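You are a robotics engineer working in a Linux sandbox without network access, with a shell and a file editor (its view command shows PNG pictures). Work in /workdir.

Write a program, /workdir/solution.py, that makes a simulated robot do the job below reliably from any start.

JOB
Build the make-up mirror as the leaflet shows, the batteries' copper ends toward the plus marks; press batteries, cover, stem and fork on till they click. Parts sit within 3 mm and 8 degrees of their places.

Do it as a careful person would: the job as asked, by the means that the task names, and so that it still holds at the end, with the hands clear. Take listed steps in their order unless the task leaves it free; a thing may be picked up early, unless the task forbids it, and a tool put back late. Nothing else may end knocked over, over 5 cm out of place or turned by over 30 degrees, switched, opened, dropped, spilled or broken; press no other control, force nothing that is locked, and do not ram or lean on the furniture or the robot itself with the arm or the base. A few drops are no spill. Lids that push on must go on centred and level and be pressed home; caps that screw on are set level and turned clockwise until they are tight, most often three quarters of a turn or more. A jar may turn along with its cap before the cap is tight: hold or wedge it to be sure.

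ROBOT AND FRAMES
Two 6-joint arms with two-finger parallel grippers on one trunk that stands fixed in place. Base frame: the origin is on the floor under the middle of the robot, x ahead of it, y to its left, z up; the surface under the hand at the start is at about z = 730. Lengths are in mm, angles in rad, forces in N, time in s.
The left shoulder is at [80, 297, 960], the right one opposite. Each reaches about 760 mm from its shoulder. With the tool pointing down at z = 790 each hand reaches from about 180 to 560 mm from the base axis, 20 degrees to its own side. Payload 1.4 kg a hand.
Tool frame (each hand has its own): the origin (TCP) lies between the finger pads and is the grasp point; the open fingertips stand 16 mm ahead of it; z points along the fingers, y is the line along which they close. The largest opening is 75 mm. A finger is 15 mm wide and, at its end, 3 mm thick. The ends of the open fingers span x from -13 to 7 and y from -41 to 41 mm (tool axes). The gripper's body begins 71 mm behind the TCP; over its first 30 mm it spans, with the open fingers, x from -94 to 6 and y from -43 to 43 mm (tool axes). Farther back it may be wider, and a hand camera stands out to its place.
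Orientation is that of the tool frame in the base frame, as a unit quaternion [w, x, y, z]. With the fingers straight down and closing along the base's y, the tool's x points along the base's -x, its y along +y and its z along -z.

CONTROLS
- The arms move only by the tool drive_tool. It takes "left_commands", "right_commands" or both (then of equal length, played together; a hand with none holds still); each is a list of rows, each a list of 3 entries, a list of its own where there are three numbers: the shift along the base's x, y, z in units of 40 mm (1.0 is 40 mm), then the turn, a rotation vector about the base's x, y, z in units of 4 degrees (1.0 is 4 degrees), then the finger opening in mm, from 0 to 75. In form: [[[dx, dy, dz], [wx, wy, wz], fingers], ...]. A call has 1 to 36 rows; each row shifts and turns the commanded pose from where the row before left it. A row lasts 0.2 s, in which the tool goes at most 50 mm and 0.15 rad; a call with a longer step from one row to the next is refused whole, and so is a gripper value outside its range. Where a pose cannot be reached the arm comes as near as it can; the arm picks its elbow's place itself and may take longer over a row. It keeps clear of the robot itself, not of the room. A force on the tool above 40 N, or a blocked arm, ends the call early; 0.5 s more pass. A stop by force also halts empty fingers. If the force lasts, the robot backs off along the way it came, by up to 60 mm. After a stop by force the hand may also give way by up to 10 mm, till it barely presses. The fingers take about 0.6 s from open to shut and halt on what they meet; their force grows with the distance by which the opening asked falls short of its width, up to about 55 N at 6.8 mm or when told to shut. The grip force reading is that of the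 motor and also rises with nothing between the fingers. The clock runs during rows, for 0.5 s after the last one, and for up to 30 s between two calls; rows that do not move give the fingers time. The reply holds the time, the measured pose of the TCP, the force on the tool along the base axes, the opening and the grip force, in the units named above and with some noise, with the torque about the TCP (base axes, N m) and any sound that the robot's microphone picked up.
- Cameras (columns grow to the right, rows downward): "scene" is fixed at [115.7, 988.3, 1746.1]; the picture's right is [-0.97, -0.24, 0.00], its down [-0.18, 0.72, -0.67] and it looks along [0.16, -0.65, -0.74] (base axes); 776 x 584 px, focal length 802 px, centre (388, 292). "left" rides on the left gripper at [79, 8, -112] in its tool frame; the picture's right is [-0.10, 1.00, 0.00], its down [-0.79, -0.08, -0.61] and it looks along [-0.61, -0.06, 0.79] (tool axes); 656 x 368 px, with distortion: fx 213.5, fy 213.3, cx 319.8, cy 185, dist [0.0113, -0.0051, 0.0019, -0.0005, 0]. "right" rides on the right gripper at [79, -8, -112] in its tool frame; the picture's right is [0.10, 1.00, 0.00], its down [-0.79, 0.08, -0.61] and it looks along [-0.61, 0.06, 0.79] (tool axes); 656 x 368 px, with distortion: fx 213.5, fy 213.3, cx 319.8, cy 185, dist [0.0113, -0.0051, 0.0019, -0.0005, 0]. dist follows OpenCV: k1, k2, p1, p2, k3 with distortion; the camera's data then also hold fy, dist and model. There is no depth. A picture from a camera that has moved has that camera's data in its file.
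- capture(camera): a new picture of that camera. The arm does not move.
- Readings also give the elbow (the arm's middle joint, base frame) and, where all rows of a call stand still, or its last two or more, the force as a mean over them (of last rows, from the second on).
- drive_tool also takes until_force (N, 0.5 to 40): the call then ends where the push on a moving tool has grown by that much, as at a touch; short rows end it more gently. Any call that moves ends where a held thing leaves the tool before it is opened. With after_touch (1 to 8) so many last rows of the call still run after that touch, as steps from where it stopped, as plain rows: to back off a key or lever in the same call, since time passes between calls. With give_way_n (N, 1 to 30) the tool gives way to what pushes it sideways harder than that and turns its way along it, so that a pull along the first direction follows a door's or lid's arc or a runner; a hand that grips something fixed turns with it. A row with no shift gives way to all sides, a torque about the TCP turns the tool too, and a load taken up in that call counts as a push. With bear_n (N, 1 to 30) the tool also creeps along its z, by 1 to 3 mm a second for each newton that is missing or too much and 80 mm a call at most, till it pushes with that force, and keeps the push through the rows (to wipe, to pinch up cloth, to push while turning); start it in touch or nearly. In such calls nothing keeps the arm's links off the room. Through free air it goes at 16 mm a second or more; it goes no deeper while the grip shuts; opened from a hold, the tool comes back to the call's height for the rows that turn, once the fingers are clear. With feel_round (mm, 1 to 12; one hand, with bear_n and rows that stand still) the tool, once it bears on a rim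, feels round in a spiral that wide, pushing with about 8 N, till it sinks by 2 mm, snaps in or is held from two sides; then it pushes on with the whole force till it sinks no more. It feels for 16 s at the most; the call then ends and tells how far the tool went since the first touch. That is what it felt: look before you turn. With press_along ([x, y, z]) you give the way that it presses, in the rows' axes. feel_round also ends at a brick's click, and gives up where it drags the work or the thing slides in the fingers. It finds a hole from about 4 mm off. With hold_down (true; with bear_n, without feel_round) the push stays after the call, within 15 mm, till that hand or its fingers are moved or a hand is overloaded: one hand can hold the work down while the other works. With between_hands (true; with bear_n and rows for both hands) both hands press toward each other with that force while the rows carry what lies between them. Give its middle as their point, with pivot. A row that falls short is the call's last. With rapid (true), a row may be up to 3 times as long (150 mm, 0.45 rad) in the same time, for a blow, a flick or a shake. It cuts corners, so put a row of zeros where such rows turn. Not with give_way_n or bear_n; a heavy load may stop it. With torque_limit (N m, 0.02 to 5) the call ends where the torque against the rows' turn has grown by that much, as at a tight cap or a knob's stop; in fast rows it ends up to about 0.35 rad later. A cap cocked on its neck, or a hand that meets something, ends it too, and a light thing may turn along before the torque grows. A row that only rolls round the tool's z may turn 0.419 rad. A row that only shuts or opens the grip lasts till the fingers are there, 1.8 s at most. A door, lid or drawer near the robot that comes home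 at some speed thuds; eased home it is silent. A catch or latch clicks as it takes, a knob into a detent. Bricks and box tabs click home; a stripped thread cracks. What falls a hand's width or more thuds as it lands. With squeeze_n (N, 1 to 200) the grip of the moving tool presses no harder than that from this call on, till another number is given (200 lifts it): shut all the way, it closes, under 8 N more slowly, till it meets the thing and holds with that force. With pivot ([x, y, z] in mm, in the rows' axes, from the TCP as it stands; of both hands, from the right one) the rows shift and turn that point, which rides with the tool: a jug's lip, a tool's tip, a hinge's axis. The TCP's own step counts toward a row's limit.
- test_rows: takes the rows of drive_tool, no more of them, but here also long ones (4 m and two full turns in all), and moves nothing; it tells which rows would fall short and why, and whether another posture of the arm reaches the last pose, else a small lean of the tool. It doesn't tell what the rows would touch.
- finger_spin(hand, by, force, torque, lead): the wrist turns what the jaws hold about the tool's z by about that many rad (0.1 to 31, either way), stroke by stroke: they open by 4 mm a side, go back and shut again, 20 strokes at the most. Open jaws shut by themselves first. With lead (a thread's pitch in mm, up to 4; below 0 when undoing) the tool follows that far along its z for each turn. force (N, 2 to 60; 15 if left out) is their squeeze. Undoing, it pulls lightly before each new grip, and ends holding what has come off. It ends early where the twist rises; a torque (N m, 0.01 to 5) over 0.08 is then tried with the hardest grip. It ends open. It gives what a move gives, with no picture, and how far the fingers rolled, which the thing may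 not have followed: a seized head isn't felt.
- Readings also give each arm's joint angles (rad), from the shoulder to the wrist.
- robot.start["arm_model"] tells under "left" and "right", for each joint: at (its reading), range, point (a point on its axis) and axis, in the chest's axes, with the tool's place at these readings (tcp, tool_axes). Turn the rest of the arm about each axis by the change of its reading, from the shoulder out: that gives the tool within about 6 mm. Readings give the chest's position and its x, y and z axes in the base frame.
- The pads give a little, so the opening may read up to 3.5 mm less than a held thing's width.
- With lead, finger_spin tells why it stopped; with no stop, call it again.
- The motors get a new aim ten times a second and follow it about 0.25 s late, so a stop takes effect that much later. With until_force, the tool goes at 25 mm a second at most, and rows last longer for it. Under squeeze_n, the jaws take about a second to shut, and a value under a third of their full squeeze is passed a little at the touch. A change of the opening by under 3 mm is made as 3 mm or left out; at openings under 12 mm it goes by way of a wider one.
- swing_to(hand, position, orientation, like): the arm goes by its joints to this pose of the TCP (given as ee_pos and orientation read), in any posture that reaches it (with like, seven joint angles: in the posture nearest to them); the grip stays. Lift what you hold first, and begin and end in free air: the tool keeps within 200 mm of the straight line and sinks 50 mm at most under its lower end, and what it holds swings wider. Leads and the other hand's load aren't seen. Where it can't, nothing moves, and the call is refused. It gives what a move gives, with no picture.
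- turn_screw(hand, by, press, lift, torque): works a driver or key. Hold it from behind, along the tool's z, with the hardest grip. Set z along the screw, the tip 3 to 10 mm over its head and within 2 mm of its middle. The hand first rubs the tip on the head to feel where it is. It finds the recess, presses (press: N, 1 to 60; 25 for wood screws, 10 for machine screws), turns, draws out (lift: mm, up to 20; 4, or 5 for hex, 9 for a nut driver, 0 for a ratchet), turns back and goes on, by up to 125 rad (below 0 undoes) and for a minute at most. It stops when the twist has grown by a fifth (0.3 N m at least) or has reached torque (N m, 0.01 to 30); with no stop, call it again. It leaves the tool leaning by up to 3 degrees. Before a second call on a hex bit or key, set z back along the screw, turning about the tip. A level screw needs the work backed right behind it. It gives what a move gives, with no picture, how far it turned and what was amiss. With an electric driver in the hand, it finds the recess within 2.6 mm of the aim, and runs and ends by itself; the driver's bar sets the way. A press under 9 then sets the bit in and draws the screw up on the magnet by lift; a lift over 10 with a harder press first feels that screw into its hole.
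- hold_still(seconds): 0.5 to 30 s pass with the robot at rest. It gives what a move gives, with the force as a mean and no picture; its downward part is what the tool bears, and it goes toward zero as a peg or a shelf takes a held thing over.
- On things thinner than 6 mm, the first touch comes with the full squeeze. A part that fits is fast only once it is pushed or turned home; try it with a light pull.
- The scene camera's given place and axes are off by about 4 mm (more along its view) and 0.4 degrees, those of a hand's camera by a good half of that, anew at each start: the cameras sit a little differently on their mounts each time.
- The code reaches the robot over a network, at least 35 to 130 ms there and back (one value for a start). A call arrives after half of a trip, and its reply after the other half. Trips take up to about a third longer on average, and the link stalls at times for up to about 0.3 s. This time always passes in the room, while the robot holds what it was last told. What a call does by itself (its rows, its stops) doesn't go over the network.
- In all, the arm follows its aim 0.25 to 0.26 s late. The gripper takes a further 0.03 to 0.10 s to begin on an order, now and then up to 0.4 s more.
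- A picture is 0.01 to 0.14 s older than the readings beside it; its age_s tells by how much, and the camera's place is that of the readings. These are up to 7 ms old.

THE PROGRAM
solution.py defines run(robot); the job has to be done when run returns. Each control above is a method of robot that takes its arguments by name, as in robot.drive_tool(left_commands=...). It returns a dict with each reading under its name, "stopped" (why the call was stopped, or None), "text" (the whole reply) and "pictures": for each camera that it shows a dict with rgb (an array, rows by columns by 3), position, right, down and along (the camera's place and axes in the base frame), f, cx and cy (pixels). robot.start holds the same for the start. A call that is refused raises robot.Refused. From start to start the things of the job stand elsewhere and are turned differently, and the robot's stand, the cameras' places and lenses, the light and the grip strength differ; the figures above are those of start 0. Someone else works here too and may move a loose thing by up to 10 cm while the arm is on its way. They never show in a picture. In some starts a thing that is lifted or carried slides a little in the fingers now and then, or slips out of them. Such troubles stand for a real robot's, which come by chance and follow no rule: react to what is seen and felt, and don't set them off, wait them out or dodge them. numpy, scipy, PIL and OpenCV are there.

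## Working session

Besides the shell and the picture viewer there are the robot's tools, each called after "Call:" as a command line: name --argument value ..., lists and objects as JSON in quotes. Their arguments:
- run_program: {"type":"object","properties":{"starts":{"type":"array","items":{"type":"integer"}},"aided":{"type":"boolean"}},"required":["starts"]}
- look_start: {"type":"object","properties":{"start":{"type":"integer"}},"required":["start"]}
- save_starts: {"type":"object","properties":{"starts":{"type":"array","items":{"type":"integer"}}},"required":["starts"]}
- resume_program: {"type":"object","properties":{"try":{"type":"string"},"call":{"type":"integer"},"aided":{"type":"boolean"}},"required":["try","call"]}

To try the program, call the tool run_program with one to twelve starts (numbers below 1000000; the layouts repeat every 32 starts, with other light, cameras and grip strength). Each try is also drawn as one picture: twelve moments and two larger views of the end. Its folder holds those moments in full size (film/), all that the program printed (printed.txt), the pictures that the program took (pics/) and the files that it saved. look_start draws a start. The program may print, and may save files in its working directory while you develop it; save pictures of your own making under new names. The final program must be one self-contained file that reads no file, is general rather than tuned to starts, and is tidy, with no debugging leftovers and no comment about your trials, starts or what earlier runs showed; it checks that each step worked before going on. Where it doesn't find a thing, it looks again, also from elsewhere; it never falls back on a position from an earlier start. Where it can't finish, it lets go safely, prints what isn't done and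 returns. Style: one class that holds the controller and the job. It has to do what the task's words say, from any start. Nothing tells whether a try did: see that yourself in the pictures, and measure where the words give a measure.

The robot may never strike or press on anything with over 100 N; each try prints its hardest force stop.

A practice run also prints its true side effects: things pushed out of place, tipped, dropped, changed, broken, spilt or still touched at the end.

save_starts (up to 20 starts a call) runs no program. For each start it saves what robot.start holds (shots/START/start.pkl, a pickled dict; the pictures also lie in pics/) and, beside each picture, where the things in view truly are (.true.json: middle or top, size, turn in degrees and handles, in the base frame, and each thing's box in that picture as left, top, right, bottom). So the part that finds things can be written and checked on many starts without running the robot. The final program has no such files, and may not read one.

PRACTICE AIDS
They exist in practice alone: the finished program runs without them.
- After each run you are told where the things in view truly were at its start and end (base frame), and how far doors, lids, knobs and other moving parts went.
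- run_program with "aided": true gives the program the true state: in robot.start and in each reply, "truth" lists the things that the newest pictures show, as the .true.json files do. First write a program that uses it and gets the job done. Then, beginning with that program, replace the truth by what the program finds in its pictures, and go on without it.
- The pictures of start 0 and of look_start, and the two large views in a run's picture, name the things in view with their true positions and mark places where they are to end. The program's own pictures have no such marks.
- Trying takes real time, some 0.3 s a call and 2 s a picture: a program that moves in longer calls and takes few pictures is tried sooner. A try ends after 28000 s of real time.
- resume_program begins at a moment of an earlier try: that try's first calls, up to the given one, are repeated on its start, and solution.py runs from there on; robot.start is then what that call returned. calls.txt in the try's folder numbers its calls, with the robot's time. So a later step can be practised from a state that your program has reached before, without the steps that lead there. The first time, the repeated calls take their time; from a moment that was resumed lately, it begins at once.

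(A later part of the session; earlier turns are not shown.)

Call:
run_program --starts '[32,33,34,35,36,37,38,39,40,41,42]' --aided true

```text
start 32: the program ran to its end; ended at 80 s after 37 calls; force stops 0; side effects: none; picture: runs/014_start32/film.png
truly, at the start (base frame, mm): earring dish middle [373.0, -172.0, 752.0], turned 54.0 degrees; round mirror middle [502.0, -108.0, 799.0], turned -86.0 degrees; battery middle [230.0, 201.0, 737.0], turned -80.0 degrees; battery middle [381.0, 280.0, 747.0], turned 146.0 degrees; battery cover middle [557.0, 287.0, 749.0], turned 114.0 degrees; mirror stem middle [275.0, -112.0, 750.0], turned 122.0 degrees; mirror fork middle [483.0, 424.0, 749.0], turned 74.0 degrees; mirror base middle [422.0, 112.0, 758.0], turned -86.0 degrees; blue work board middle [402.0, 111.0, 766.0], turned -86.0 degrees
truly, at the end (base frame, mm): earring dish middle [373.0, -172.0, 752.0], turned 54.0 degrees; round mirror middle [502.0, -108.0, 799.0], turned -86.0 degrees; battery middle [230.0, 201.0, 737.0], turned -80.0 degrees; battery middle [381.0, 280.0, 747.0], turned 146.0 degrees; battery cover middle [557.0, 287.0, 749.0], turned 114.0 degrees; mirror stem middle [275.0, -112.0, 750.0], turned 122.0 degrees; mirror fork middle [483.0, 424.0, 749.0], turned 74.0 degrees; mirror base middle [422.0, 112.0, 758.0], turned -86.0 degrees; blue work board middle [402.0, 111.0, 766.0], turned -86.0 degrees; make-up mirror leaflet middle [757.0, 118.0, 863.0], turned -90.0 degrees

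start 33: the program ran to its end; ended at 74 s after 37 calls; force stops 0; side effects: none; picture: runs/014_start33/film.png
truly, at the start (base frame, mm): earring dish middle [423.0, -381.0, 746.0], turned -29.0 degrees; round mirror middle [540.0, -238.0, 799.0], turned -84.0 degrees; battery middle [436.0, 231.0, 747.0], turned 6.0 degrees; battery middle [436.0, 136.0, 747.0], turned 44.0 degrees; battery cover middle [274.0, 255.0, 752.0], turned 9.0 degrees; mirror stem middle [376.0, -216.0, 754.0], turned 0.0 degrees; mirror fork middle [506.0, 305.0, 749.0], turned 82.0 degrees; mirror base middle [450.0, -22.0, 758.0], turned -84.0 degrees; blue work board middle [430.0, -24.0, 766.0], turned -84.0 degrees
truly, at the end (base frame, mm): earring dish middle [423.0, -381.0, 746.0], turned -29.0 degrees; round mirror middle [540.0, -238.0, 799.0], turned -84.0 degrees; battery middle [436.0, 231.0, 747.0], turned 6.0 degrees; battery middle [436.0, 136.0, 747.0], turned 44.0 degrees; battery cover middle [274.0, 255.0, 752.0], turned 9.0 degrees; mirror stem middle [376.0, -216.0, 754.0], turned 0.0 degrees; mirror fork middle [506.0, 305.0, 749.0], turned 82.0 degrees; mirror base middle [450.0, -22.0, 758.0], turned -84.0 degrees; blue work board middle [430.0, -24.0, 766.0], turned -84.0 degrees

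start 34: the program ran to its end; ended at 77 s after 37 calls; force stops 0; side effects: none; picture: runs/014_start34/film.png
truly, at the start (base frame, mm): earring dish middle [262.0, -217.0, 752.0], turned 79.0 degrees; round mirror middle [445.0, -153.0, 799.0], turned -89.0 degrees; battery middle [209.0, 253.0, 747.0], turned 17.0 degrees; battery middle [468.0, 133.0, 747.0], turned 41.0 degrees; battery cover middle [260.0, 339.0, 752.0], turned -176.0 degrees; mirror stem middle [385.0, -149.0, 754.0], turned 70.0 degrees; mirror fork middle [487.0, 316.0, 749.0], turned -15.0 degrees; mirror base middle [375.0, 70.0, 758.0], turned -89.0 degrees; blue work board middle [355.0, 70.0, 766.0], turned -89.0 degrees
truly, at the end (base frame, mm): earring dish middle [262.0, -217.0, 752.0], turned 79.0 degrees; round mirror middle [445.0, -153.0, 799.0], turned -89.0 degrees; battery middle [468.0, 133.0, 747.0], turned 41.0 degrees; mirror fork middle [487.0, 316.0, 749.0], turned -15.0 degrees; blue work board middle [355.0, 70.0, 766.0], turned -89.0 degrees; mirror base middle [375.0, 70.0, 758.0], turned -89.0 degrees
   TEXT 32 ["left hand out of reach, approached as far as the arm can: row 7 (row 7: the arm would meet the robot's body; short by 5.0 mm and 0.105 rad)"] None
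   TEXT 36 ['left hand out of reach, approached as far as the arm can: row 17 (row 17: joint 4 at its end (1 is at the shoulder); short by 17.0 mm and 0.105 rad)'] None

start 35: the program ran to its end; ended at 75 s after 37 calls; force stops 0; side effects: none; picture: runs/014_start35/film.png
truly, at the start (base frame, mm): earring dish middle [281.0, -259.0, 752.0], turned -34.0 degrees; round mirror middle [502.0, -166.0, 799.0], turned -84.0 degrees; battery middle [502.0, 151.0, 747.0], turned 95.0 degrees; battery middle [302.0, 363.0, 747.0], turned -108.0 degrees; battery cover middle [260.0, 94.0, 752.0], turned -179.0 degrees; mirror stem middle [247.0, -143.0, 749.0], turned -137.0 degrees; mirror fork middle [479.0, 261.0, 751.0], turned 139.0 degrees; mirror base middle [412.0, 51.0, 758.0], turned -84.0 degrees; blue work board middle [392.0, 48.0, 766.0], turned -84.0 degrees
truly, at the end (base frame, mm): earring dish middle [281.0, -259.0, 752.0], turned -34.0 degrees; round mirror middle [502.0, -166.0, 799.0], turned -84.0 degrees; battery middle [502.0, 151.0, 747.0], turned 95.0 degrees; battery middle [302.0, 363.0, 747.0], turned -108.0 degrees; battery cover middle [260.0, 94.0, 752.0], turned -179.0 degrees; mirror stem middle [247.0, -143.0, 749.0], turned -137.0 degrees; mirror fork middle [479.0, 261.0, 751.0], turned 139.0 degrees; mirror base middle [412.0, 51.0, 758.0], turned -84.0 degrees; blue work board middle [392.0, 48.0, 766.0], turned -84.0 degrees; make-up mirror leaflet middle [750.0, 100.0, 863.0], turned -69.0 degrees

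start 36: the program ran to its end; ended at 73 s after 37 calls; force stops 0; side effects: none; picture: runs/014_start36/film.png
truly, at the start (base frame, mm): earring dish middle [427.0, -185.0, 752.0], turned -70.0 degrees; round mirror middle [560.0, -115.0, 799.0], turned -87.0 degrees; battery middle [323.0, 345.0, 747.0], turned -179.0 degrees; battery middle [336.0, 183.0, 747.0], turned -20.0 degrees; battery cover middle [466.0, 365.0, 752.0], turned -179.0 degrees; mirror stem middle [514.0, -111.0, 754.0], turned -19.0 degrees; mirror fork middle [591.0, 392.0, 751.0], turned -58.0 degrees; mirror base middle [485.0, 107.0, 758.0], turned -87.0 degrees; blue work board middle [465.0, 106.0, 766.0], turned -87.0 degrees
truly, at the end (base frame, mm): earring dish middle [427.0, -185.0, 752.0], turned -70.0 degrees; round mirror middle [560.0, -115.0, 799.0], turned -87.0 degrees; battery middle [323.0, 345.0, 747.0], turned -179.0 degrees; battery middle [336.0, 183.0, 747.0], turned -20.0 degrees; battery cover middle [466.0, 365.0, 752.0], turned -179.0 degrees; mirror stem middle [514.0, -111.0, 754.0], turned -19.0 degrees; mirror fork middle [591.0, 392.0, 751.0], turned -58.0 degrees; mirror base middle [485.0, 107.0, 758.0], turned -87.0 degrees; blue work board middle [465.0, 106.0, 766.0], turned -87.0 degrees; make-up mirror leaflet middle [823.0, 106.0, 863.0], turned -84.0 degrees

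start 37: the program ran to its end; ended at 66 s after 37 calls; force stops 0; side effects: none; picture: runs/014_start37/film.png
truly, at the start (base frame, mm): earring dish middle [390.0, -326.0, 752.0], turned 154.0 degrees; round mirror middle [564.0, -251.0, 799.0], turned -87.0 degrees; battery middle [511.0, 131.0, 747.0], turned -168.0 degrees; battery middle [587.0, 32.0, 747.0], turned -66.0 degrees; battery cover middle [347.0, 9.0, 752.0], turned 113.0 degrees; mirror stem middle [352.0, -177.0, 754.0], turned 7.0 degrees; mirror fork middle [543.0, 244.0, 750.0], turned 99.0 degrees; blue work board middle [469.0, -30.0, 766.0], turned -87.0 degrees; mirror base middle [489.0, -29.0, 758.0], turned -87.0 degrees
truly, at the end (base frame, mm): earring dish middle [390.0, -326.0, 752.0], turned 154.0 degrees; round mirror middle [564.0, -251.0, 799.0], turned -87.0 degrees; battery middle [511.0, 131.0, 747.0], turned -168.0 degrees; battery middle [587.0, 32.0, 747.0], turned -66.0 degrees; battery cover middle [347.0, 9.0, 752.0], turned 113.0 degrees; mirror stem middle [352.0, -177.0, 754.0], turned 7.0 degrees; mirror fork middle [543.0, 244.0, 750.0], turned 99.0 degrees; mirror base middle [489.0, -29.0, 758.0], turned -87.0 degrees; blue work board middle [469.0, -30.0, 766.0], turned -87.0 degrees; make-up mirror leaflet middle [814.0, -113.0, 863.0], turned -78.0 degrees

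start 38: the program ran to its end; ended at 74 s after 37 calls; force stops 0; side effects: none; picture: runs/014_start38/film.png
truly, at the start (base frame, mm): earring dish middle [408.0, -415.0, 747.0], turned 115.0 degrees; round mirror middle [565.0, -306.0, 799.0], turned -96.0 degrees; battery middle [665.0, -24.0, 744.0], turned -180.0 degrees; battery middle [548.0, 116.0, 747.0], turned -52.0 degrees; battery cover middle [372.0, 151.0, 751.0], turned 32.0 degrees; mirror stem middle [372.0, -105.0, 754.0], turned 35.0 degrees; mirror fork middle [538.0, 182.0, 751.0], turned 55.0 degrees; mirror base middle [523.0, -76.0, 758.0], turned -96.0 degrees; blue work board middle [503.0, -74.0, 766.0], turned -96.0 degrees
truly, at the end (base frame, mm): earring dish middle [408.0, -415.0, 747.0], turned 115.0 degrees; round mirror middle [565.0, -306.0, 799.0], turned -96.0 degrees; battery middle [665.0, -24.0, 744.0], turned -180.0 degrees; battery middle [548.0, 116.0, 747.0], turned -52.0 degrees; battery cover middle [372.0, 151.0, 751.0], turned 32.0 degrees; mirror stem middle [372.0, -105.0, 754.0], turned 35.0 degrees; mirror fork middle [538.0, 182.0, 751.0], turned 55.0 degrees; mirror base middle [523.0, -76.0, 758.0], turned -96.0 degrees; blue work board middle [503.0, -74.0, 766.0], turned -96.0 degrees; make-up mirror leaflet middle [832.0, -67.0, 863.0], turned -104.0 degrees

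start 39: the program ran to its end; ended at 79 s after 38 calls; force stops 0; side effects: none; picture: runs/014_start39/film.png
truly, at the start (base frame, mm): earring dish middle [471.0, -295.0, 752.0], turned 22.0 degrees; round mirror middle [567.0, -257.0, 799.0], turned -84.0 degrees; battery middle [529.0, 173.0, 747.0], turned 61.0 degrees; battery middle [561.0, 27.0, 747.0], turned 67.0 degrees; battery cover middle [265.0, 192.0, 749.0], turned -4.0 degrees; mirror stem middle [431.0, -235.0, 754.0], turned -5.0 degrees; mirror fork middle [323.0, 68.0, 749.0], turned -5.0 degrees; mirror base middle [477.0, -40.0, 758.0], turned -84.0 degrees; blue work board middle [457.0, -42.0, 766.0], turned -84.0 degrees
truly, at the end (base frame, mm): earring dish middle [471.0, -295.0, 752.0], turned 22.0 degrees; round mirror middle [567.0, -257.0, 799.0], turned -84.0 degrees; battery middle [529.0, 173.0, 747.0], turned 61.0 degrees; battery middle [561.0, 27.0, 747.0], turned 67.0 degrees; battery cover middle [265.0, 192.0, 749.0], turned -4.0 degrees; mirror stem middle [431.0, -235.0, 754.0], turned -5.0 degrees; mirror fork middle [323.0, 68.0, 749.0], turned -5.0 degrees; mirror base middle [477.0, -40.0, 758.0], turned -84.0 degrees; blue work board middle [457.0, -42.0, 766.0], turned -84.0 degrees

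start 40: the program ran to its end; ended at 70 s after 37 calls; force stops 0; side effects: none; picture: runs/014_start40/film.png
truly, at the start (base frame, mm): earring dish middle [295.0, -201.0, 749.0], turned -69.0 degrees; round mirror middle [533.0, -116.0, 799.0], turned -84.0 degrees; battery middle [555.0, 184.0, 747.0], turned -17.0 degrees; battery middle [262.0, 145.0, 737.0], turned -88.0 degrees; battery cover middle [321.0, 200.0, 752.0], turned -84.0 degrees; mirror stem middle [689.0, -31.0, 744.0], turned 34.0 degrees; mirror fork middle [387.0, 284.0, 751.0], turned -65.0 degrees; mirror base middle [446.0, 101.0, 758.0], turned -84.0 degrees; blue work board middle [426.0, 99.0, 766.0], turned -84.0 degrees
truly, at the end (base frame, mm): earring dish middle [295.0, -201.0, 749.0], turned -69.0 degrees; round mirror middle [533.0, -116.0, 799.0], turned -84.0 degrees; battery middle [555.0, 184.0, 747.0], turned -17.0 degrees; battery middle [262.0, 145.0, 737.0], turned -88.0 degrees; battery cover middle [321.0, 200.0, 752.0], turned -84.0 degrees; mirror stem middle [689.0, -31.0, 744.0], turned 34.0 degrees; mirror fork middle [387.0, 284.0, 751.0], turned -65.0 degrees; mirror base middle [446.0, 101.0, 758.0], turned -84.0 degrees; blue work board middle [426.0, 99.0, 766.0], turned -84.0 degrees; make-up mirror leaflet middle [743.0, 226.0, 863.0], turned -81.0 degrees

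start 41: the program ran to its end; ended at 72 s after 37 calls; force stops 0; side effects: none; picture: runs/014_start41/film.png
truly, at the start (base frame, mm): earring dish middle [346.0, -416.0, 748.0], turned -28.0 degrees; round mirror middle [491.0, -297.0, 799.0], turned -89.0 degrees; battery middle [195.0, 125.0, 737.0], turned 127.0 degrees; battery middle [377.0, 155.0, 747.0], turned 179.0 degrees; battery cover middle [270.0, -14.0, 752.0], turned -73.0 degrees; mirror stem middle [517.0, -125.0, 754.0], turned 137.0 degrees; mirror fork middle [287.0, 244.0, 746.0], turned -24.0 degrees; mirror base middle [421.0, -73.0, 758.0], turned -89.0 degrees; blue work board middle [401.0, -73.0, 766.0], turned -89.0 degrees
truly, at the end (base frame, mm): earring dish middle [346.0, -416.0, 748.0], turned -28.0 degrees; round mirror middle [491.0, -297.0, 799.0], turned -89.0 degrees; battery middle [195.0, 125.0, 737.0], turned 127.0 degrees; battery middle [377.0, 155.0, 747.0], turned 179.0 degrees; battery cover middle [270.0, -14.0, 752.0], turned -73.0 degrees; mirror stem middle [517.0, -125.0, 754.0], turned 137.0 degrees; mirror fork middle [287.0, 244.0, 746.0], turned -24.0 degrees; mirror base middle [421.0, -73.0, 758.0], turned -89.0 degrees; blue work board middle [401.0, -73.0, 766.0], turned -89.0 degrees; make-up mirror leaflet middle [769.0, -3.0, 863.0], turned -98.0 degrees

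start 42: the program ran to its end; ended at 75 s after 37 calls; force stops 0; side effects: none; picture: runs/014_start42/film.png
truly, at the start (base frame, mm): earring dish middle [365.0, -375.0, 747.0], turned 81.0 degrees; round mirror middle [509.0, -264.0, 799.0], turned -95.0 degrees; battery middle [393.0, 231.0, 747.0], turned 166.0 degrees; battery middle [628.0, 133.0, 737.0], turned 93.0 degrees; battery cover middle [295.0, 51.0, 750.0], turned 166.0 degrees; mirror stem middle [400.0, -272.0, 754.0], turned -38.0 degrees; mirror fork middle [508.0, 121.0, 751.0], turned -35.0 degrees; mirror base middle [465.0, -34.0, 758.0], turned -95.0 degrees; blue work board middle [445.0, -32.0, 766.0], turned -95.0 degrees; make-up mirror leaflet middle [772.0, -195.0, 863.0], turned -95.0 degrees
truly, at the end (base frame, mm): earring dish middle [365.0, -375.0, 747.0], turned 81.0 degrees; round mirror middle [509.0, -264.0, 799.0], turned -95.0 degrees; battery middle [393.0, 231.0, 747.0], turned 166.0 degrees; battery middle [628.0, 133.0, 737.0], turned 93.0 degrees; battery cover middle [295.0, 51.0, 750.0], turned 166.0 degrees; mirror stem middle [400.0, -272.0, 754.0], turned -38.0 degrees; mirror fork middle [508.0, 121.0, 751.0], turned -35.0 degrees; mirror base middle [465.0, -34.0, 758.0], turned -95.0 degrees; blue work board middle [445.0, -32.0, 766.0], turned -95.0 degrees; make-up mirror leaflet middle [772.0, -195.0, 863.0], turned -95.0 degrees
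```

Call:
run_program --starts '[43,44,45,46,47,48,49,50,51,52,53]' --aided true

```text
start 43: the program ran to its end; ended at 75 s after 37 calls; force stops 0; side effects: none; picture: runs/015_start43/film.png
truly, at the start (base frame, mm): earring dish middle [232.0, -310.0, 751.0], turned -121.0 degrees; round mirror middle [467.0, -252.0, 799.0], turned -87.0 degrees; battery middle [559.0, 57.0, 737.0], turned 50.0 degrees; battery middle [478.0, 205.0, 747.0], turned -91.0 degrees; battery cover middle [218.0, 78.0, 752.0], turned 80.0 degrees; mirror stem middle [226.0, -228.0, 749.0], turned 150.0 degrees; mirror fork middle [303.0, 283.0, 751.0], turned 14.0 degrees; mirror base middle [390.0, -31.0, 758.0], turned -87.0 degrees; blue work board middle [370.0, -32.0, 766.0], turned -87.0 degrees; make-up mirror leaflet middle [693.0, 18.0, 863.0], turned -76.0 degrees
truly, at the end (base frame, mm): earring dish middle [232.0, -310.0, 751.0], turned -121.0 degrees; round mirror middle [467.0, -252.0, 799.0], turned -87.0 degrees; battery middle [559.0, 57.0, 737.0], turned 50.0 degrees; battery middle [478.0, 205.0, 747.0], turned -91.0 degrees; battery cover middle [218.0, 78.0, 752.0], turned 80.0 degrees; mirror stem middle [226.0, -228.0, 749.0], turned 150.0 degrees; mirror fork middle [303.0, 283.0, 751.0], turned 14.0 degrees; mirror base middle [390.0, -31.0, 758.0], turned -87.0 degrees; blue work board middle [370.0, -32.0, 766.0], turned -87.0 degrees; make-up mirror leaflet middle [693.0, 18.0, 863.0], turned -76.0 degrees

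start 44: the program ran to its end; ended at 76 s after 37 calls; force stops 0; side effects: none; picture: runs/015_start44/film.png
truly, at the start (base frame, mm): earring dish middle [401.0, -348.0, 752.0], turned -70.0 degrees; round mirror middle [621.0, -259.0, 799.0], turned -87.0 degrees; battery middle [357.0, -3.0, 742.0], turned -148.0 degrees; battery middle [383.0, 107.0, 747.0], turned -164.0 degrees; battery cover middle [451.0, 273.0, 752.0], turned -108.0 degrees; mirror stem middle [556.0, -233.0, 754.0], turned 102.0 degrees; mirror fork middle [575.0, 210.0, 751.0], turned -67.0 degrees
truly, at the end (base frame, mm): earring dish middle [401.0, -348.0, 752.0], turned -70.0 degrees; round mirror middle [621.0, -259.0, 799.0], turned -87.0 degrees; battery middle [357.0, -3.0, 742.0], turned -148.0 degrees; battery middle [383.0, 107.0, 747.0], turned -164.0 degrees; battery cover middle [451.0, 273.0, 752.0], turned -108.0 degrees; mirror stem middle [556.0, -233.0, 754.0], turned 102.0 degrees; mirror fork middle [575.0, 210.0, 751.0], turned -67.0 degrees; mirror base middle [544.0, -38.0, 758.0], turned -87.0 degrees; blue work board middle [524.0, -39.0, 766.0], turned -87.0 degrees

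start 45: the program ran to its end; ended at 67 s after 37 calls; force stops 0; side effects: none; picture: runs/015_start45/film.png
truly, at the start (base frame, mm): earring dish middle [352.0, -280.0, 746.0], turned 63.0 degrees; round mirror middle [531.0, -144.0, 799.0], turned -88.0 degrees; battery middle [552.0, 188.0, 747.0], turned -106.0 degrees; battery middle [608.0, 319.0, 737.0], turned -55.0 degrees; battery cover middle [575.0, 111.0, 752.0], turned 173.0 degrees; mirror stem middle [469.0, -101.0, 754.0], turned -93.0 degrees; mirror fork middle [381.0, 398.0, 750.0], turned -29.0 degrees; mirror base middle [457.0, 78.0, 758.0], turned -88.0 degrees; blue work board middle [437.0, 77.0, 766.0], turned -88.0 degrees
truly, at the end (base frame, mm): earring dish middle [352.0, -280.0, 746.0], turned 63.0 degrees; round mirror middle [531.0, -144.0, 799.0], turned -88.0 degrees; battery middle [552.0, 188.0, 747.0], turned -106.0 degrees; battery middle [608.0, 319.0, 737.0], turned -55.0 degrees; battery cover middle [575.0, 111.0, 752.0], turned 173.0 degrees; mirror stem middle [469.0, -101.0, 754.0], turned -93.0 degrees; mirror fork middle [381.0, 398.0, 750.0], turned -29.0 degrees; mirror base middle [457.0, 78.0, 758.0], turned -88.0 degrees; blue work board middle [437.0, 77.0, 766.0], turned -88.0 degrees; make-up mirror leaflet middle [765.0, 129.0, 863.0], turned -86.0 degrees

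start 46: the program ran to its end; ended at 68 s after 37 calls; force stops 0; side effects: none; picture: runs/015_start46/film.png
truly, at the start (base frame, mm): earring dish middle [372.0, -245.0, 752.0], turned 75.0 degrees; round mirror middle [461.0, -228.0, 799.0], turned -95.0 degrees; battery middle [429.0, 247.0, 747.0], turned 127.0 degrees; battery middle [249.0, 159.0, 737.0], turned 75.0 degrees; battery cover middle [298.0, 319.0, 752.0], turned 64.0 degrees; mirror stem middle [552.0, -42.0, 749.0], turned 84.0 degrees; mirror fork middle [597.0, 242.0, 747.0], turned 96.0 degrees
truly, at the end (base frame, mm): earring dish middle [372.0, -245.0, 752.0], turned 75.0 degrees; round mirror middle [461.0, -228.0, 799.0], turned -95.0 degrees; battery middle [429.0, 247.0, 747.0], turned 127.0 degrees; battery middle [249.0, 159.0, 737.0], turned 75.0 degrees; battery cover middle [298.0, 319.0, 752.0], turned 64.0 degrees; mirror stem middle [552.0, -42.0, 749.0], turned 84.0 degrees; mirror fork middle [597.0, 242.0, 747.0], turned 96.0 degrees; mirror base middle [417.0, 2.0, 758.0], turned -95.0 degrees; blue work board middle [397.0, 4.0, 766.0], turned -95.0 degrees; make-up mirror leaflet middle [758.0, -38.0, 863.0], turned -95.0 degrees

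start 47: the program ran to its end; ended at 76 s after 37 calls; force stops 0; side effects: none; picture: runs/015_start47/film.png
truly, at the start (base frame, mm): earring dish middle [316.0, -205.0, 752.0], turned -123.0 degrees; round mirror middle [530.0, -161.0, 799.0], turned -92.0 degrees; battery middle [449.0, 253.0, 747.0], turned 157.0 degrees; battery middle [321.0, 135.0, 747.0], turned -65.0 degrees; battery cover middle [588.0, 98.0, 752.0], turned 22.0 degrees; mirror stem middle [478.0, -113.0, 754.0], turned -7.0 degrees; mirror fork middle [587.0, 260.0, 750.0], turned 134.0 degrees; mirror base middle [471.0, 66.0, 758.0], turned -92.0 degrees; blue work board middle [451.0, 67.0, 766.0], turned -92.0 degrees
truly, at the end (base frame, mm): earring dish middle [316.0, -205.0, 752.0], turned -123.0 degrees; round mirror middle [530.0, -161.0, 799.0], turned -92.0 degrees; battery middle [449.0, 253.0, 747.0], turned 157.0 degrees; battery middle [321.0, 135.0, 747.0], turned -65.0 degrees; battery cover middle [588.0, 98.0, 752.0], turned 22.0 degrees; mirror stem middle [478.0, -113.0, 754.0], turned -7.0 degrees; mirror fork middle [587.0, 260.0, 750.0], turned 134.0 degrees; mirror base middle [471.0, 66.0, 758.0], turned -92.0 degrees; blue work board middle [451.0, 67.0, 766.0], turned -92.0 degrees

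start 48: the program ran to its end; ended at 72 s after 37 calls; force stops 0; side effects: none; picture: runs/015_start48/film.png
truly, at the start (base frame, mm): earring dish middle [440.0, -376.0, 752.0], turned 67.0 degrees; round mirror middle [558.0, -343.0, 799.0], turned -92.0 degrees; battery middle [363.0, 128.0, 747.0], turned -97.0 degrees; battery middle [366.0, -9.0, 747.0], turned -66.0 degrees; battery cover middle [636.0, -91.0, 751.0], turned -174.0 degrees; mirror stem middle [356.0, -333.0, 754.0], turned 165.0 degrees; mirror fork middle [563.0, 168.0, 751.0], turned 159.0 degrees; mirror base middle [502.0, -116.0, 758.0], turned -92.0 degrees; blue work board middle [482.0, -115.0, 766.0], turned -92.0 degrees
truly, at the end (base frame, mm): earring dish middle [440.0, -376.0, 752.0], turned 67.0 degrees; round mirror middle [558.0, -343.0, 799.0], turned -92.0 degrees; battery middle [363.0, 128.0, 747.0], turned -97.0 degrees; battery middle [366.0, -9.0, 747.0], turned -66.0 degrees; battery cover middle [636.0, -91.0, 751.0], turned -174.0 degrees; mirror stem middle [356.0, -333.0, 754.0], turned 165.0 degrees; mirror fork middle [563.0, 168.0, 751.0], turned 159.0 degrees; mirror base middle [502.0, -116.0, 758.0], turned -92.0 degrees; blue work board middle [482.0, -115.0, 766.0], turned -92.0 degrees; make-up mirror leaflet middle [842.0, -95.0, 863.0], turned -98.0 degrees

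start 49: the program ran to its end; ended at 77 s after 37 calls; force stops 0; side effects: none; picture: runs/015_start49/film.png
truly, at the start (base frame, mm): earring dish middle [360.0, -337.0, 752.0], turned -33.0 degrees; round mirror middle [489.0, -293.0, 799.0], turned -88.0 degrees; battery middle [380.0, 90.0, 747.0], turned -98.0 degrees; battery middle [525.0, 199.0, 747.0], turned -89.0 degrees; battery cover middle [599.0, -8.0, 742.0], turned -58.0 degrees; mirror stem middle [548.0, -129.0, 749.0], turned 17.0 degrees; mirror fork middle [513.0, 80.0, 749.0], turned -61.0 degrees; mirror base middle [415.0, -71.0, 758.0], turned -88.0 degrees; blue work board middle [395.0, -72.0, 766.0], turned -88.0 degrees
truly, at the end (base frame, mm): earring dish middle [360.0, -337.0, 752.0], turned -33.0 degrees; round mirror middle [489.0, -293.0, 799.0], turned -88.0 degrees; battery middle [380.0, 90.0, 747.0], turned -98.0 degrees; battery middle [525.0, 199.0, 747.0], turned -89.0 degrees; battery cover middle [599.0, -8.0, 742.0], turned -58.0 degrees; mirror stem middle [548.0, -129.0, 749.0], turned 17.0 degrees; mirror fork middle [513.0, 80.0, 749.0], turned -61.0 degrees; mirror base middle [415.0, -71.0, 758.0], turned -88.0 degrees; blue work board middle [395.0, -72.0, 766.0], turned -88.0 degrees; make-up mirror leaflet middle [760.0, -10.0, 863.0], turned -93.0 degrees

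start 50: the program ran to its end; ended at 72 s after 37 calls; force stops 0; side effects: none; picture: runs/015_start50/film.png
truly, at the start (base frame, mm): earring dish middle [463.0, -310.0, 752.0], turned -105.0 degrees; round mirror middle [594.0, -254.0, 799.0], turned -86.0 degrees; battery middle [385.0, 65.0, 747.0], turned -163.0 degrees; battery middle [614.0, 209.0, 747.0], turned -127.0 degrees; battery cover middle [473.0, 130.0, 752.0], turned -160.0 degrees; mirror stem middle [356.0, -202.0, 750.0], turned -140.0 degrees; mirror fork middle [507.0, 258.0, 751.0], turned 23.0 degrees; blue work board middle [493.0, -35.0, 766.0], turned -86.0 degrees; mirror base middle [513.0, -34.0, 758.0], turned -86.0 degrees
truly, at the end (base frame, mm): earring dish middle [463.0, -310.0, 752.0], turned -105.0 degrees; round mirror middle [594.0, -254.0, 799.0], turned -86.0 degrees; battery middle [385.0, 65.0, 747.0], turned -163.0 degrees; battery middle [614.0, 209.0, 747.0], turned -127.0 degrees; battery cover middle [473.0, 130.0, 752.0], turned -160.0 degrees; mirror stem middle [356.0, -202.0, 750.0], turned -140.0 degrees; mirror fork middle [507.0, 258.0, 751.0], turned 23.0 degrees; mirror base middle [513.0, -34.0, 758.0], turned -86.0 degrees; blue work board middle [493.0, -35.0, 766.0], turned -86.0 degrees; make-up mirror leaflet middle [858.0, 42.0, 863.0], turned -103.0 degrees

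start 51: the program ran to its end; ended at 76 s after 37 calls; force stops 0; side effects: none; picture: runs/015_start51/film.png
truly, at the start (base frame, mm): earring dish middle [586.0, -283.0, 752.0], turned 13.0 degrees; round mirror middle [533.0, -234.0, 799.0], turned -96.0 degrees; battery middle [286.0, 185.0, 737.0], turned -44.0 degrees; battery middle [443.0, 307.0, 747.0], turned -63.0 degrees; battery cover middle [646.0, 83.0, 748.0], turned 93.0 degrees; mirror stem middle [488.0, -153.0, 754.0], turned -67.0 degrees; mirror fork middle [560.0, 258.0, 751.0], turned -59.0 degrees; mirror base middle [490.0, -4.0, 758.0], turned -96.0 degrees; blue work board middle [470.0, -2.0, 766.0], turned -96.0 degrees
truly, at the end (base frame, mm): earring dish middle [586.0, -283.0, 752.0], turned 13.0 degrees; round mirror middle [533.0, -234.0, 799.0], turned -96.0 degrees; battery middle [286.0, 185.0, 737.0], turned -44.0 degrees; battery middle [443.0, 307.0, 747.0], turned -63.0 degrees; battery cover middle [646.0, 83.0, 748.0], turned 93.0 degrees; mirror stem middle [488.0, -153.0, 754.0], turned -67.0 degrees; mirror fork middle [560.0, 258.0, 751.0], turned -59.0 degrees; mirror base middle [490.0, -4.0, 758.0], turned -96.0 degrees; blue work board middle [470.0, -2.0, 766.0], turned -96.0 degrees; make-up mirror leaflet middle [795.0, -4.0, 863.0], turned -99.0 degrees

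start 52: the program ran to its end; ended at 77 s after 37 calls; force stops 0; side effects: none; picture: runs/015_start52/film.png
truly, at the start (base frame, mm): earring dish middle [418.0, -321.0, 749.0], turned 60.0 degrees; round mirror middle [656.0, -228.0, 799.0], turned -86.0 degrees; battery middle [371.0, 247.0, 742.0], turned 32.0 degrees; battery middle [704.0, 161.0, 744.0], turned -166.0 degrees; battery cover middle [389.0, 69.0, 750.0], turned 164.0 degrees; mirror stem middle [687.0, -48.0, 754.0], turned 32.0 degrees; mirror fork middle [534.0, 236.0, 751.0], turned -51.0 degrees
truly, at the end (base frame, mm): earring dish middle [418.0, -321.0, 749.0], turned 60.0 degrees; round mirror middle [656.0, -228.0, 799.0], turned -86.0 degrees; battery middle [371.0, 247.0, 742.0], turned 32.0 degrees; battery middle [704.0, 161.0, 744.0], turned -166.0 degrees; battery cover middle [389.0, 69.0, 750.0], turned 164.0 degrees; mirror stem middle [687.0, -48.0, 754.0], turned 32.0 degrees; mirror fork middle [534.0, 236.0, 751.0], turned -51.0 degrees; mirror base middle [576.0, -8.0, 758.0], turned -86.0 degrees; blue work board middle [556.0, -9.0, 766.0], turned -86.0 degrees; make-up mirror leaflet middle [915.0, 114.0, 863.0], turned -90.0 degrees

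start 53: the program ran to its end; ended at 75 s after 37 calls; force stops 0; side effects: none; picture: runs/015_start53/film.png
truly, at the start (base frame, mm): earring dish middle [403.0, -436.0, 752.0], turned -98.0 degrees; round mirror middle [544.0, -365.0, 799.0], turned -95.0 degrees; battery middle [547.0, 15.0, 747.0], turned -94.0 degrees; battery middle [631.0, 41.0, 747.0], turned -10.0 degrees; battery cover middle [349.0, -42.0, 752.0], turned -170.0 degrees; mirror stem middle [440.0, -265.0, 754.0], turned -74.0 degrees; mirror fork middle [326.0, 101.0, 745.0], turned 44.0 degrees; mirror base middle [498.0, -135.0, 758.0], turned -95.0 degrees; blue work board middle [478.0, -133.0, 766.0], turned -95.0 degrees
truly, at the end (base frame, mm): earring dish middle [403.0, -436.0, 752.0], turned -98.0 degrees; round mirror middle [544.0, -365.0, 799.0], turned -95.0 degrees; battery middle [547.0, 15.0, 747.0], turned -94.0 degrees; battery middle [631.0, 41.0, 747.0], turned -10.0 degrees; battery cover middle [349.0, -42.0, 752.0], turned -170.0 degrees; mirror stem middle [440.0, -265.0, 754.0], turned -74.0 degrees; mirror fork middle [326.0, 101.0, 745.0], turned 44.0 degrees; mirror base middle [498.0, -135.0, 758.0], turned -95.0 degrees; blue work board middle [478.0, -133.0, 766.0], turned -95.0 degrees
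```

Call:
run_program --starts '[54,55,56,57,58,59,60,61,62,63]' --aided true

```text
start 54: the program ran to its end; ended at 72 s after 37 calls; force stops 0; side effects: none; picture: runs/016_start54/film.png
truly, at the start (base frame, mm): earring dish middle [263.0, -206.0, 752.0], turned 175.0 degrees; round mirror middle [477.0, -158.0, 799.0], turned -91.0 degrees; battery middle [330.0, 357.0, 747.0], turned 150.0 degrees; battery middle [309.0, 206.0, 747.0], turned 34.0 degrees; battery cover middle [241.0, 81.0, 751.0], turned 43.0 degrees; mirror stem middle [276.0, 3.0, 754.0], turned 58.0 degrees; mirror fork middle [518.0, 256.0, 751.0], turned -125.0 degrees; mirror base middle [414.0, 68.0, 758.0], turned -91.0 degrees; blue work board middle [394.0, 68.0, 766.0], turned -91.0 degrees
truly, at the end (base frame, mm): earring dish middle [263.0, -206.0, 752.0], turned 175.0 degrees; round mirror middle [477.0, -158.0, 799.0], turned -91.0 degrees; battery middle [330.0, 357.0, 747.0], turned 150.0 degrees; battery middle [309.0, 206.0, 747.0], turned 34.0 degrees; battery cover middle [241.0, 81.0, 751.0], turned 43.0 degrees; mirror stem middle [276.0, 3.0, 754.0], turned 58.0 degrees; mirror fork middle [518.0, 256.0, 751.0], turned -125.0 degrees; mirror base middle [414.0, 68.0, 758.0], turned -91.0 degrees; blue work board middle [394.0, 68.0, 766.0], turned -91.0 degrees; make-up mirror leaflet middle [764.0, 130.0, 863.0], turned -83.0 degrees

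start 55: the program ran to its end; ended at 79 s after 37 calls; force stops 0; side effects: none; picture: runs/016_start55/film.png
truly, at the start (base frame, mm): earring dish middle [387.0, -309.0, 752.0], turned -135.0 degrees; round mirror middle [469.0, -270.0, 799.0], turned -89.0 degrees; battery middle [370.0, 105.0, 747.0], turned -67.0 degrees; battery middle [532.0, 234.0, 744.0], turned -162.0 degrees; battery cover middle [264.0, 20.0, 752.0], turned 6.0 degrees; mirror stem middle [382.0, -233.0, 754.0], turned 98.0 degrees; mirror fork middle [408.0, 261.0, 749.0], turned 74.0 degrees; mirror base middle [399.0, -47.0, 758.0], turned -89.0 degrees; blue work board middle [379.0, -47.0, 766.0], turned -89.0 degrees
truly, at the end (base frame, mm): earring dish middle [387.0, -309.0, 752.0], turned -135.0 degrees; round mirror middle [469.0, -270.0, 799.0], turned -89.0 degrees; battery middle [370.0, 105.0, 747.0], turned -67.0 degrees; battery middle [532.0, 234.0, 744.0], turned -162.0 degrees; battery cover middle [264.0, 20.0, 752.0], turned 6.0 degrees; mirror stem middle [382.0, -233.0, 754.0], turned 98.0 degrees; mirror fork middle [408.0, 261.0, 749.0], turned 74.0 degrees; mirror base middle [399.0, -47.0, 758.0], turned -89.0 degrees; blue work board middle [379.0, -47.0, 766.0], turned -89.0 degrees
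   TEXT 30 ["left hand out of reach, approached as far as the arm can: row 13 (row 13: the arm would meet the robot's body; short by 2.0 mm and 0.07 rad)"] None

start 56: the program ran to its end; ended at 75 s after 37 calls; force stops 0; side effects: none; picture: runs/016_start56/film.png
truly, at the start (base frame, mm): earring dish middle [422.0, -402.0, 752.0], turned 10.0 degrees; round mirror middle [579.0, -325.0, 799.0], turned -92.0 degrees; battery middle [462.0, 44.0, 747.0], turned 39.0 degrees; battery middle [526.0, 102.0, 747.0], turned -132.0 degrees; battery cover middle [441.0, 216.0, 752.0], turned 32.0 degrees; mirror stem middle [331.0, -160.0, 749.0], turned -168.0 degrees; mirror fork middle [674.0, 132.0, 744.0], turned -65.0 degrees; blue work board middle [501.0, -97.0, 766.0], turned -92.0 degrees; mirror base middle [521.0, -98.0, 758.0], turned -92.0 degrees
truly, at the end (base frame, mm): earring dish middle [422.0, -402.0, 752.0], turned 10.0 degrees; round mirror middle [579.0, -325.0, 799.0], turned -92.0 degrees; battery middle [462.0, 44.0, 747.0], turned 39.0 degrees; battery middle [526.0, 102.0, 747.0], turned -132.0 degrees; battery cover middle [441.0, 216.0, 752.0], turned 32.0 degrees; mirror stem middle [331.0, -160.0, 749.0], turned -168.0 degrees; mirror fork middle [674.0, 132.0, 744.0], turned -65.0 degrees; mirror base middle [521.0, -98.0, 758.0], turned -92.0 degrees; blue work board middle [501.0, -97.0, 766.0], turned -92.0 degrees; make-up mirror leaflet middle [865.0, -236.0, 863.0], turned -106.0 degrees

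start 57: the program ran to its end; ended at 71 s after 37 calls; force stops 0; side effects: none; picture: runs/016_start57/film.png
truly, at the start (base frame, mm): earring dish middle [319.0, -212.0, 748.0], turned 141.0 degrees; round mirror middle [564.0, -169.0, 799.0], turned -87.0 degrees; battery middle [343.0, 323.0, 747.0], turned -39.0 degrees; battery middle [644.0, 281.0, 737.0], turned -140.0 degrees; battery cover middle [302.0, 121.0, 750.0], turned -160.0 degrees; mirror stem middle [645.0, -119.0, 749.0], turned -1.0 degrees; mirror fork middle [612.0, 191.0, 749.0], turned -178.0 degrees; mirror base middle [487.0, 52.0, 758.0], turned -87.0 degrees; blue work board middle [467.0, 51.0, 766.0], turned -87.0 degrees
truly, at the end (base frame, mm): earring dish middle [319.0, -212.0, 748.0], turned 141.0 degrees; round mirror middle [564.0, -169.0, 799.0], turned -87.0 degrees; battery middle [343.0, 323.0, 747.0], turned -39.0 degrees; battery middle [644.0, 281.0, 737.0], turned -140.0 degrees; battery cover middle [302.0, 121.0, 750.0], turned -160.0 degrees; mirror stem middle [645.0, -119.0, 749.0], turned -1.0 degrees; mirror fork middle [612.0, 191.0, 749.0], turned -178.0 degrees; mirror base middle [487.0, 52.0, 758.0], turned -87.0 degrees; blue work board middle [467.0, 51.0, 766.0], turned -87.0 degrees

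start 58: the program ran to its end; ended at 70 s after 37 calls; force stops 0; side effects: none; picture: runs/016_start58/film.png
truly, at the start (base frame, mm): earring dish middle [676.0, -139.0, 752.0], turned -86.0 degrees; round mirror middle [617.0, -115.0, 799.0], turned -88.0 degrees; battery middle [373.0, 380.0, 747.0], turned -30.0 degrees; battery middle [675.0, 315.0, 744.0], turned 164.0 degrees; battery cover middle [399.0, 118.0, 752.0], turned -88.0 degrees; mirror stem middle [390.0, -104.0, 750.0], turned 117.0 degrees; mirror fork middle [584.0, 359.0, 751.0], turned 96.0 degrees; blue work board middle [524.0, 107.0, 766.0], turned -88.0 degrees; mirror base middle [544.0, 107.0, 758.0], turned -88.0 degrees
truly, at the end (base frame, mm): earring dish middle [676.0, -139.0, 752.0], turned -86.0 degrees; round mirror middle [617.0, -115.0, 799.0], turned -88.0 degrees; battery middle [373.0, 380.0, 747.0], turned -30.0 degrees; battery middle [675.0, 315.0, 744.0], turned 164.0 degrees; battery cover middle [399.0, 118.0, 752.0], turned -88.0 degrees; mirror stem middle [390.0, -104.0, 750.0], turned 117.0 degrees; mirror fork middle [584.0, 359.0, 751.0], turned 96.0 degrees; mirror base middle [544.0, 107.0, 758.0], turned -88.0 degrees; blue work board middle [524.0, 107.0, 766.0], turned -88.0 degrees; make-up mirror leaflet middle [896.0, 93.0, 863.0], turned -70.0 degrees

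start 59: the program ran to its end; ended at 80 s after 37 calls; force stops 0; side effects: none; picture: runs/016_start59/film.png
truly, at the start (base frame, mm): earring dish middle [194.0, -254.0, 749.0], turned 62.0 degrees; round mirror middle [441.0, -227.0, 799.0], turned -92.0 degrees; battery middle [235.0, 94.0, 747.0], turned 136.0 degrees; battery middle [249.0, 41.0, 747.0], turned 19.0 degrees; battery cover middle [214.0, 193.0, 749.0], turned -96.0 degrees; mirror stem middle [393.0, -211.0, 754.0], turned 171.0 degrees; mirror fork middle [544.0, 267.0, 747.0], turned 87.0 degrees; mirror base middle [386.0, 0.0, 758.0], turned -92.0 degrees; blue work board middle [366.0, 1.0, 766.0], turned -92.0 degrees
truly, at the end (base frame, mm): earring dish middle [194.0, -254.0, 749.0], turned 62.0 degrees; round mirror middle [441.0, -227.0, 799.0], turned -92.0 degrees; battery middle [235.0, 94.0, 747.0], turned 136.0 degrees; battery middle [249.0, 41.0, 747.0], turned 19.0 degrees; battery cover middle [214.0, 193.0, 749.0], turned -96.0 degrees; mirror stem middle [393.0, -211.0, 754.0], turned 171.0 degrees; mirror fork middle [544.0, 267.0, 747.0], turned 87.0 degrees; mirror base middle [386.0, 0.0, 758.0], turned -92.0 degrees; blue work board middle [366.0, 1.0, 766.0], turned -92.0 degrees; make-up mirror leaflet middle [704.0, -80.0, 863.0], turned -108.0 degrees

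start 60: the program ran to its end; ended at 74 s after 38 calls; force stops 0; side effects: none; picture: runs/016_start60/film.png
truly, at the start (base frame, mm): earring dish middle [332.0, -274.0, 752.0], turned -122.0 degrees; round mirror middle [527.0, -179.0, 799.0], turned -90.0 degrees; battery middle [578.0, 119.0, 747.0], turned 84.0 degrees; battery middle [359.0, 252.0, 747.0], turned -117.0 degrees; battery cover middle [273.0, 72.0, 748.0], turned 180.0 degrees; mirror stem middle [404.0, -149.0, 754.0], turned -138.0 degrees; mirror fork middle [503.0, 363.0, 749.0], turned -124.0 degrees; mirror base middle [460.0, 45.0, 758.0], turned -90.0 degrees; blue work board middle [440.0, 45.0, 766.0], turned -90.0 degrees; make-up mirror leaflet middle [762.0, 114.0, 863.0], turned -77.0 degrees
truly, at the end (base frame, mm): round mirror middle [527.0, -179.0, 799.0], turned -90.0 degrees; battery middle [578.0, 119.0, 747.0], turned 84.0 degrees; battery middle [359.0, 252.0, 747.0], turned -117.0 degrees; battery cover middle [273.0, 72.0, 748.0], turned 180.0 degrees; mirror fork middle [503.0, 363.0, 749.0], turned -124.0 degrees; mirror base middle [460.0, 45.0, 758.0], turned -90.0 degrees; blue work board middle [440.0, 45.0, 766.0], turned -90.0 degrees; make-up mirror leaflet middle [762.0, 114.0, 863.0], turned -77.0 degrees

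start 61: the program ran to its end; ended at 30 s after 18 calls; force stops 0; side effects: none; picture: runs/016_start61/film.png
truly, at the start (base frame, mm): earring dish middle [338.0, -347.0, 752.0], turned -102.0 degrees; round mirror middle [488.0, -230.0, 799.0], turned -83.0 degrees; battery middle [578.0, -25.0, 737.0], turned -133.0 degrees; battery middle [347.0, 125.0, 747.0], turned -80.0 degrees; battery cover middle [292.0, 286.0, 752.0], turned -65.0 degrees; mirror stem middle [376.0, -188.0, 754.0], turned 125.0 degrees; mirror fork middle [459.0, 177.0, 751.0], turned 124.0 degrees; mirror base middle [397.0, -14.0, 758.0], turned -83.0 degrees; blue work board middle [377.0, -16.0, 766.0], turned -83.0 degrees; make-up mirror leaflet middle [729.0, 5.0, 863.0], turned -82.0 degrees
truly, at the end (base frame, mm): earring dish middle [338.0, -347.0, 752.0], turned -102.0 degrees; round mirror middle [488.0, -230.0, 799.0], turned -83.0 degrees; battery middle [578.0, -25.0, 737.0], turned -133.0 degrees; battery middle [347.0, 125.0, 747.0], turned -80.0 degrees; battery cover middle [292.0, 286.0, 752.0], turned -65.0 degrees; mirror stem middle [376.0, -188.0, 754.0], turned 125.0 degrees; mirror fork middle [459.0, 177.0, 751.0], turned 124.0 degrees; mirror base middle [397.0, -14.0, 758.0], turned -83.0 degrees; blue work board middle [377.0, -16.0, 766.0], turned -83.0 degrees; make-up mirror leaflet middle [729.0, 5.0, 863.0], turned -82.0 degrees
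Traceback (most recent call last):
  File "solution.py", line 5, in run
    try: views=s.survey()
               ~~~~~~~~^^
  File "/workdir/main.py", line 896, in survey
    self.travel(hand, goal)
    ~~~~~~~~~~~^^^^^^^^^^^^
  File "/workdir/main.py", line 766, in travel
    raise Failure('no free way for the %s arm' % hand)
main.Failure: no free way for the right arm

start 62: the program ran to its end; ended at 75 s after 37 calls; force stops 0; side effects: none; picture: runs/016_start62/film.png
truly, at the start (base frame, mm): earring dish middle [302.0, -249.0, 752.0], turned -97.0 degrees; round mirror middle [469.0, -178.0, 799.0], turned -91.0 degrees; battery middle [251.0, 71.0, 747.0], turned 135.0 degrees; battery middle [525.0, 348.0, 747.0], turned -78.0 degrees; battery cover middle [563.0, 65.0, 748.0], turned 27.0 degrees; mirror stem middle [360.0, -182.0, 754.0], turned 4.0 degrees; mirror fork middle [264.0, 180.0, 750.0], turned -42.0 degrees; mirror base middle [409.0, 48.0, 758.0], turned -91.0 degrees; blue work board middle [389.0, 49.0, 766.0], turned -91.0 degrees
truly, at the end (base frame, mm): round mirror middle [469.0, -178.0, 799.0], turned -91.0 degrees; battery middle [251.0, 71.0, 747.0], turned 135.0 degrees; battery middle [525.0, 348.0, 747.0], turned -78.0 degrees; battery cover middle [563.0, 65.0, 748.0], turned 27.0 degrees; mirror stem middle [360.0, -182.0, 754.0], turned 4.0 degrees; mirror fork middle [264.0, 180.0, 750.0], turned -42.0 degrees; mirror base middle [409.0, 48.0, 758.0], turned -91.0 degrees; blue work board middle [389.0, 49.0, 766.0], turned -91.0 degrees; make-up mirror leaflet middle [752.0, 11.0, 863.0], turned -101.0 degrees

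start 63: the program ran to its end; ended at 71 s after 37 calls; force stops 0; side effects: none; picture: runs/016_start63/film.png
truly, at the start (base frame, mm): earring dish middle [345.0, -177.0, 752.0], turned -114.0 degrees; round mirror middle [534.0, -92.0, 799.0], turned -83.0 degrees; battery middle [204.0, 367.0, 737.0], turned 137.0 degrees; battery middle [237.0, 292.0, 737.0], turned -97.0 degrees; battery cover middle [267.0, 154.0, 751.0], turned -145.0 degrees; mirror stem middle [400.0, -50.0, 754.0], turned 172.0 degrees; mirror fork middle [486.0, 383.0, 751.0], turned 92.0 degrees; mirror base middle [444.0, 124.0, 758.0], turned -83.0 degrees; blue work board middle [424.0, 122.0, 766.0], turned -83.0 degrees
truly, at the end (base frame, mm): earring dish middle [345.0, -177.0, 752.0], turned -114.0 degrees; round mirror middle [534.0, -92.0, 799.0], turned -83.0 degrees; battery middle [204.0, 367.0, 737.0], turned 137.0 degrees; battery middle [237.0, 292.0, 737.0], turned -97.0 degrees; battery cover middle [267.0, 154.0, 751.0], turned -145.0 degrees; mirror stem middle [400.0, -50.0, 754.0], turned 172.0 degrees; mirror fork middle [486.0, 383.0, 751.0], turned 92.0 degrees; mirror base middle [444.0, 124.0, 758.0], turned -83.0 degrees; blue work board middle [424.0, 122.0, 766.0], turned -83.0 degrees; make-up mirror leaflet middle [742.0, 97.0, 863.0], turned -72.0 degrees
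```

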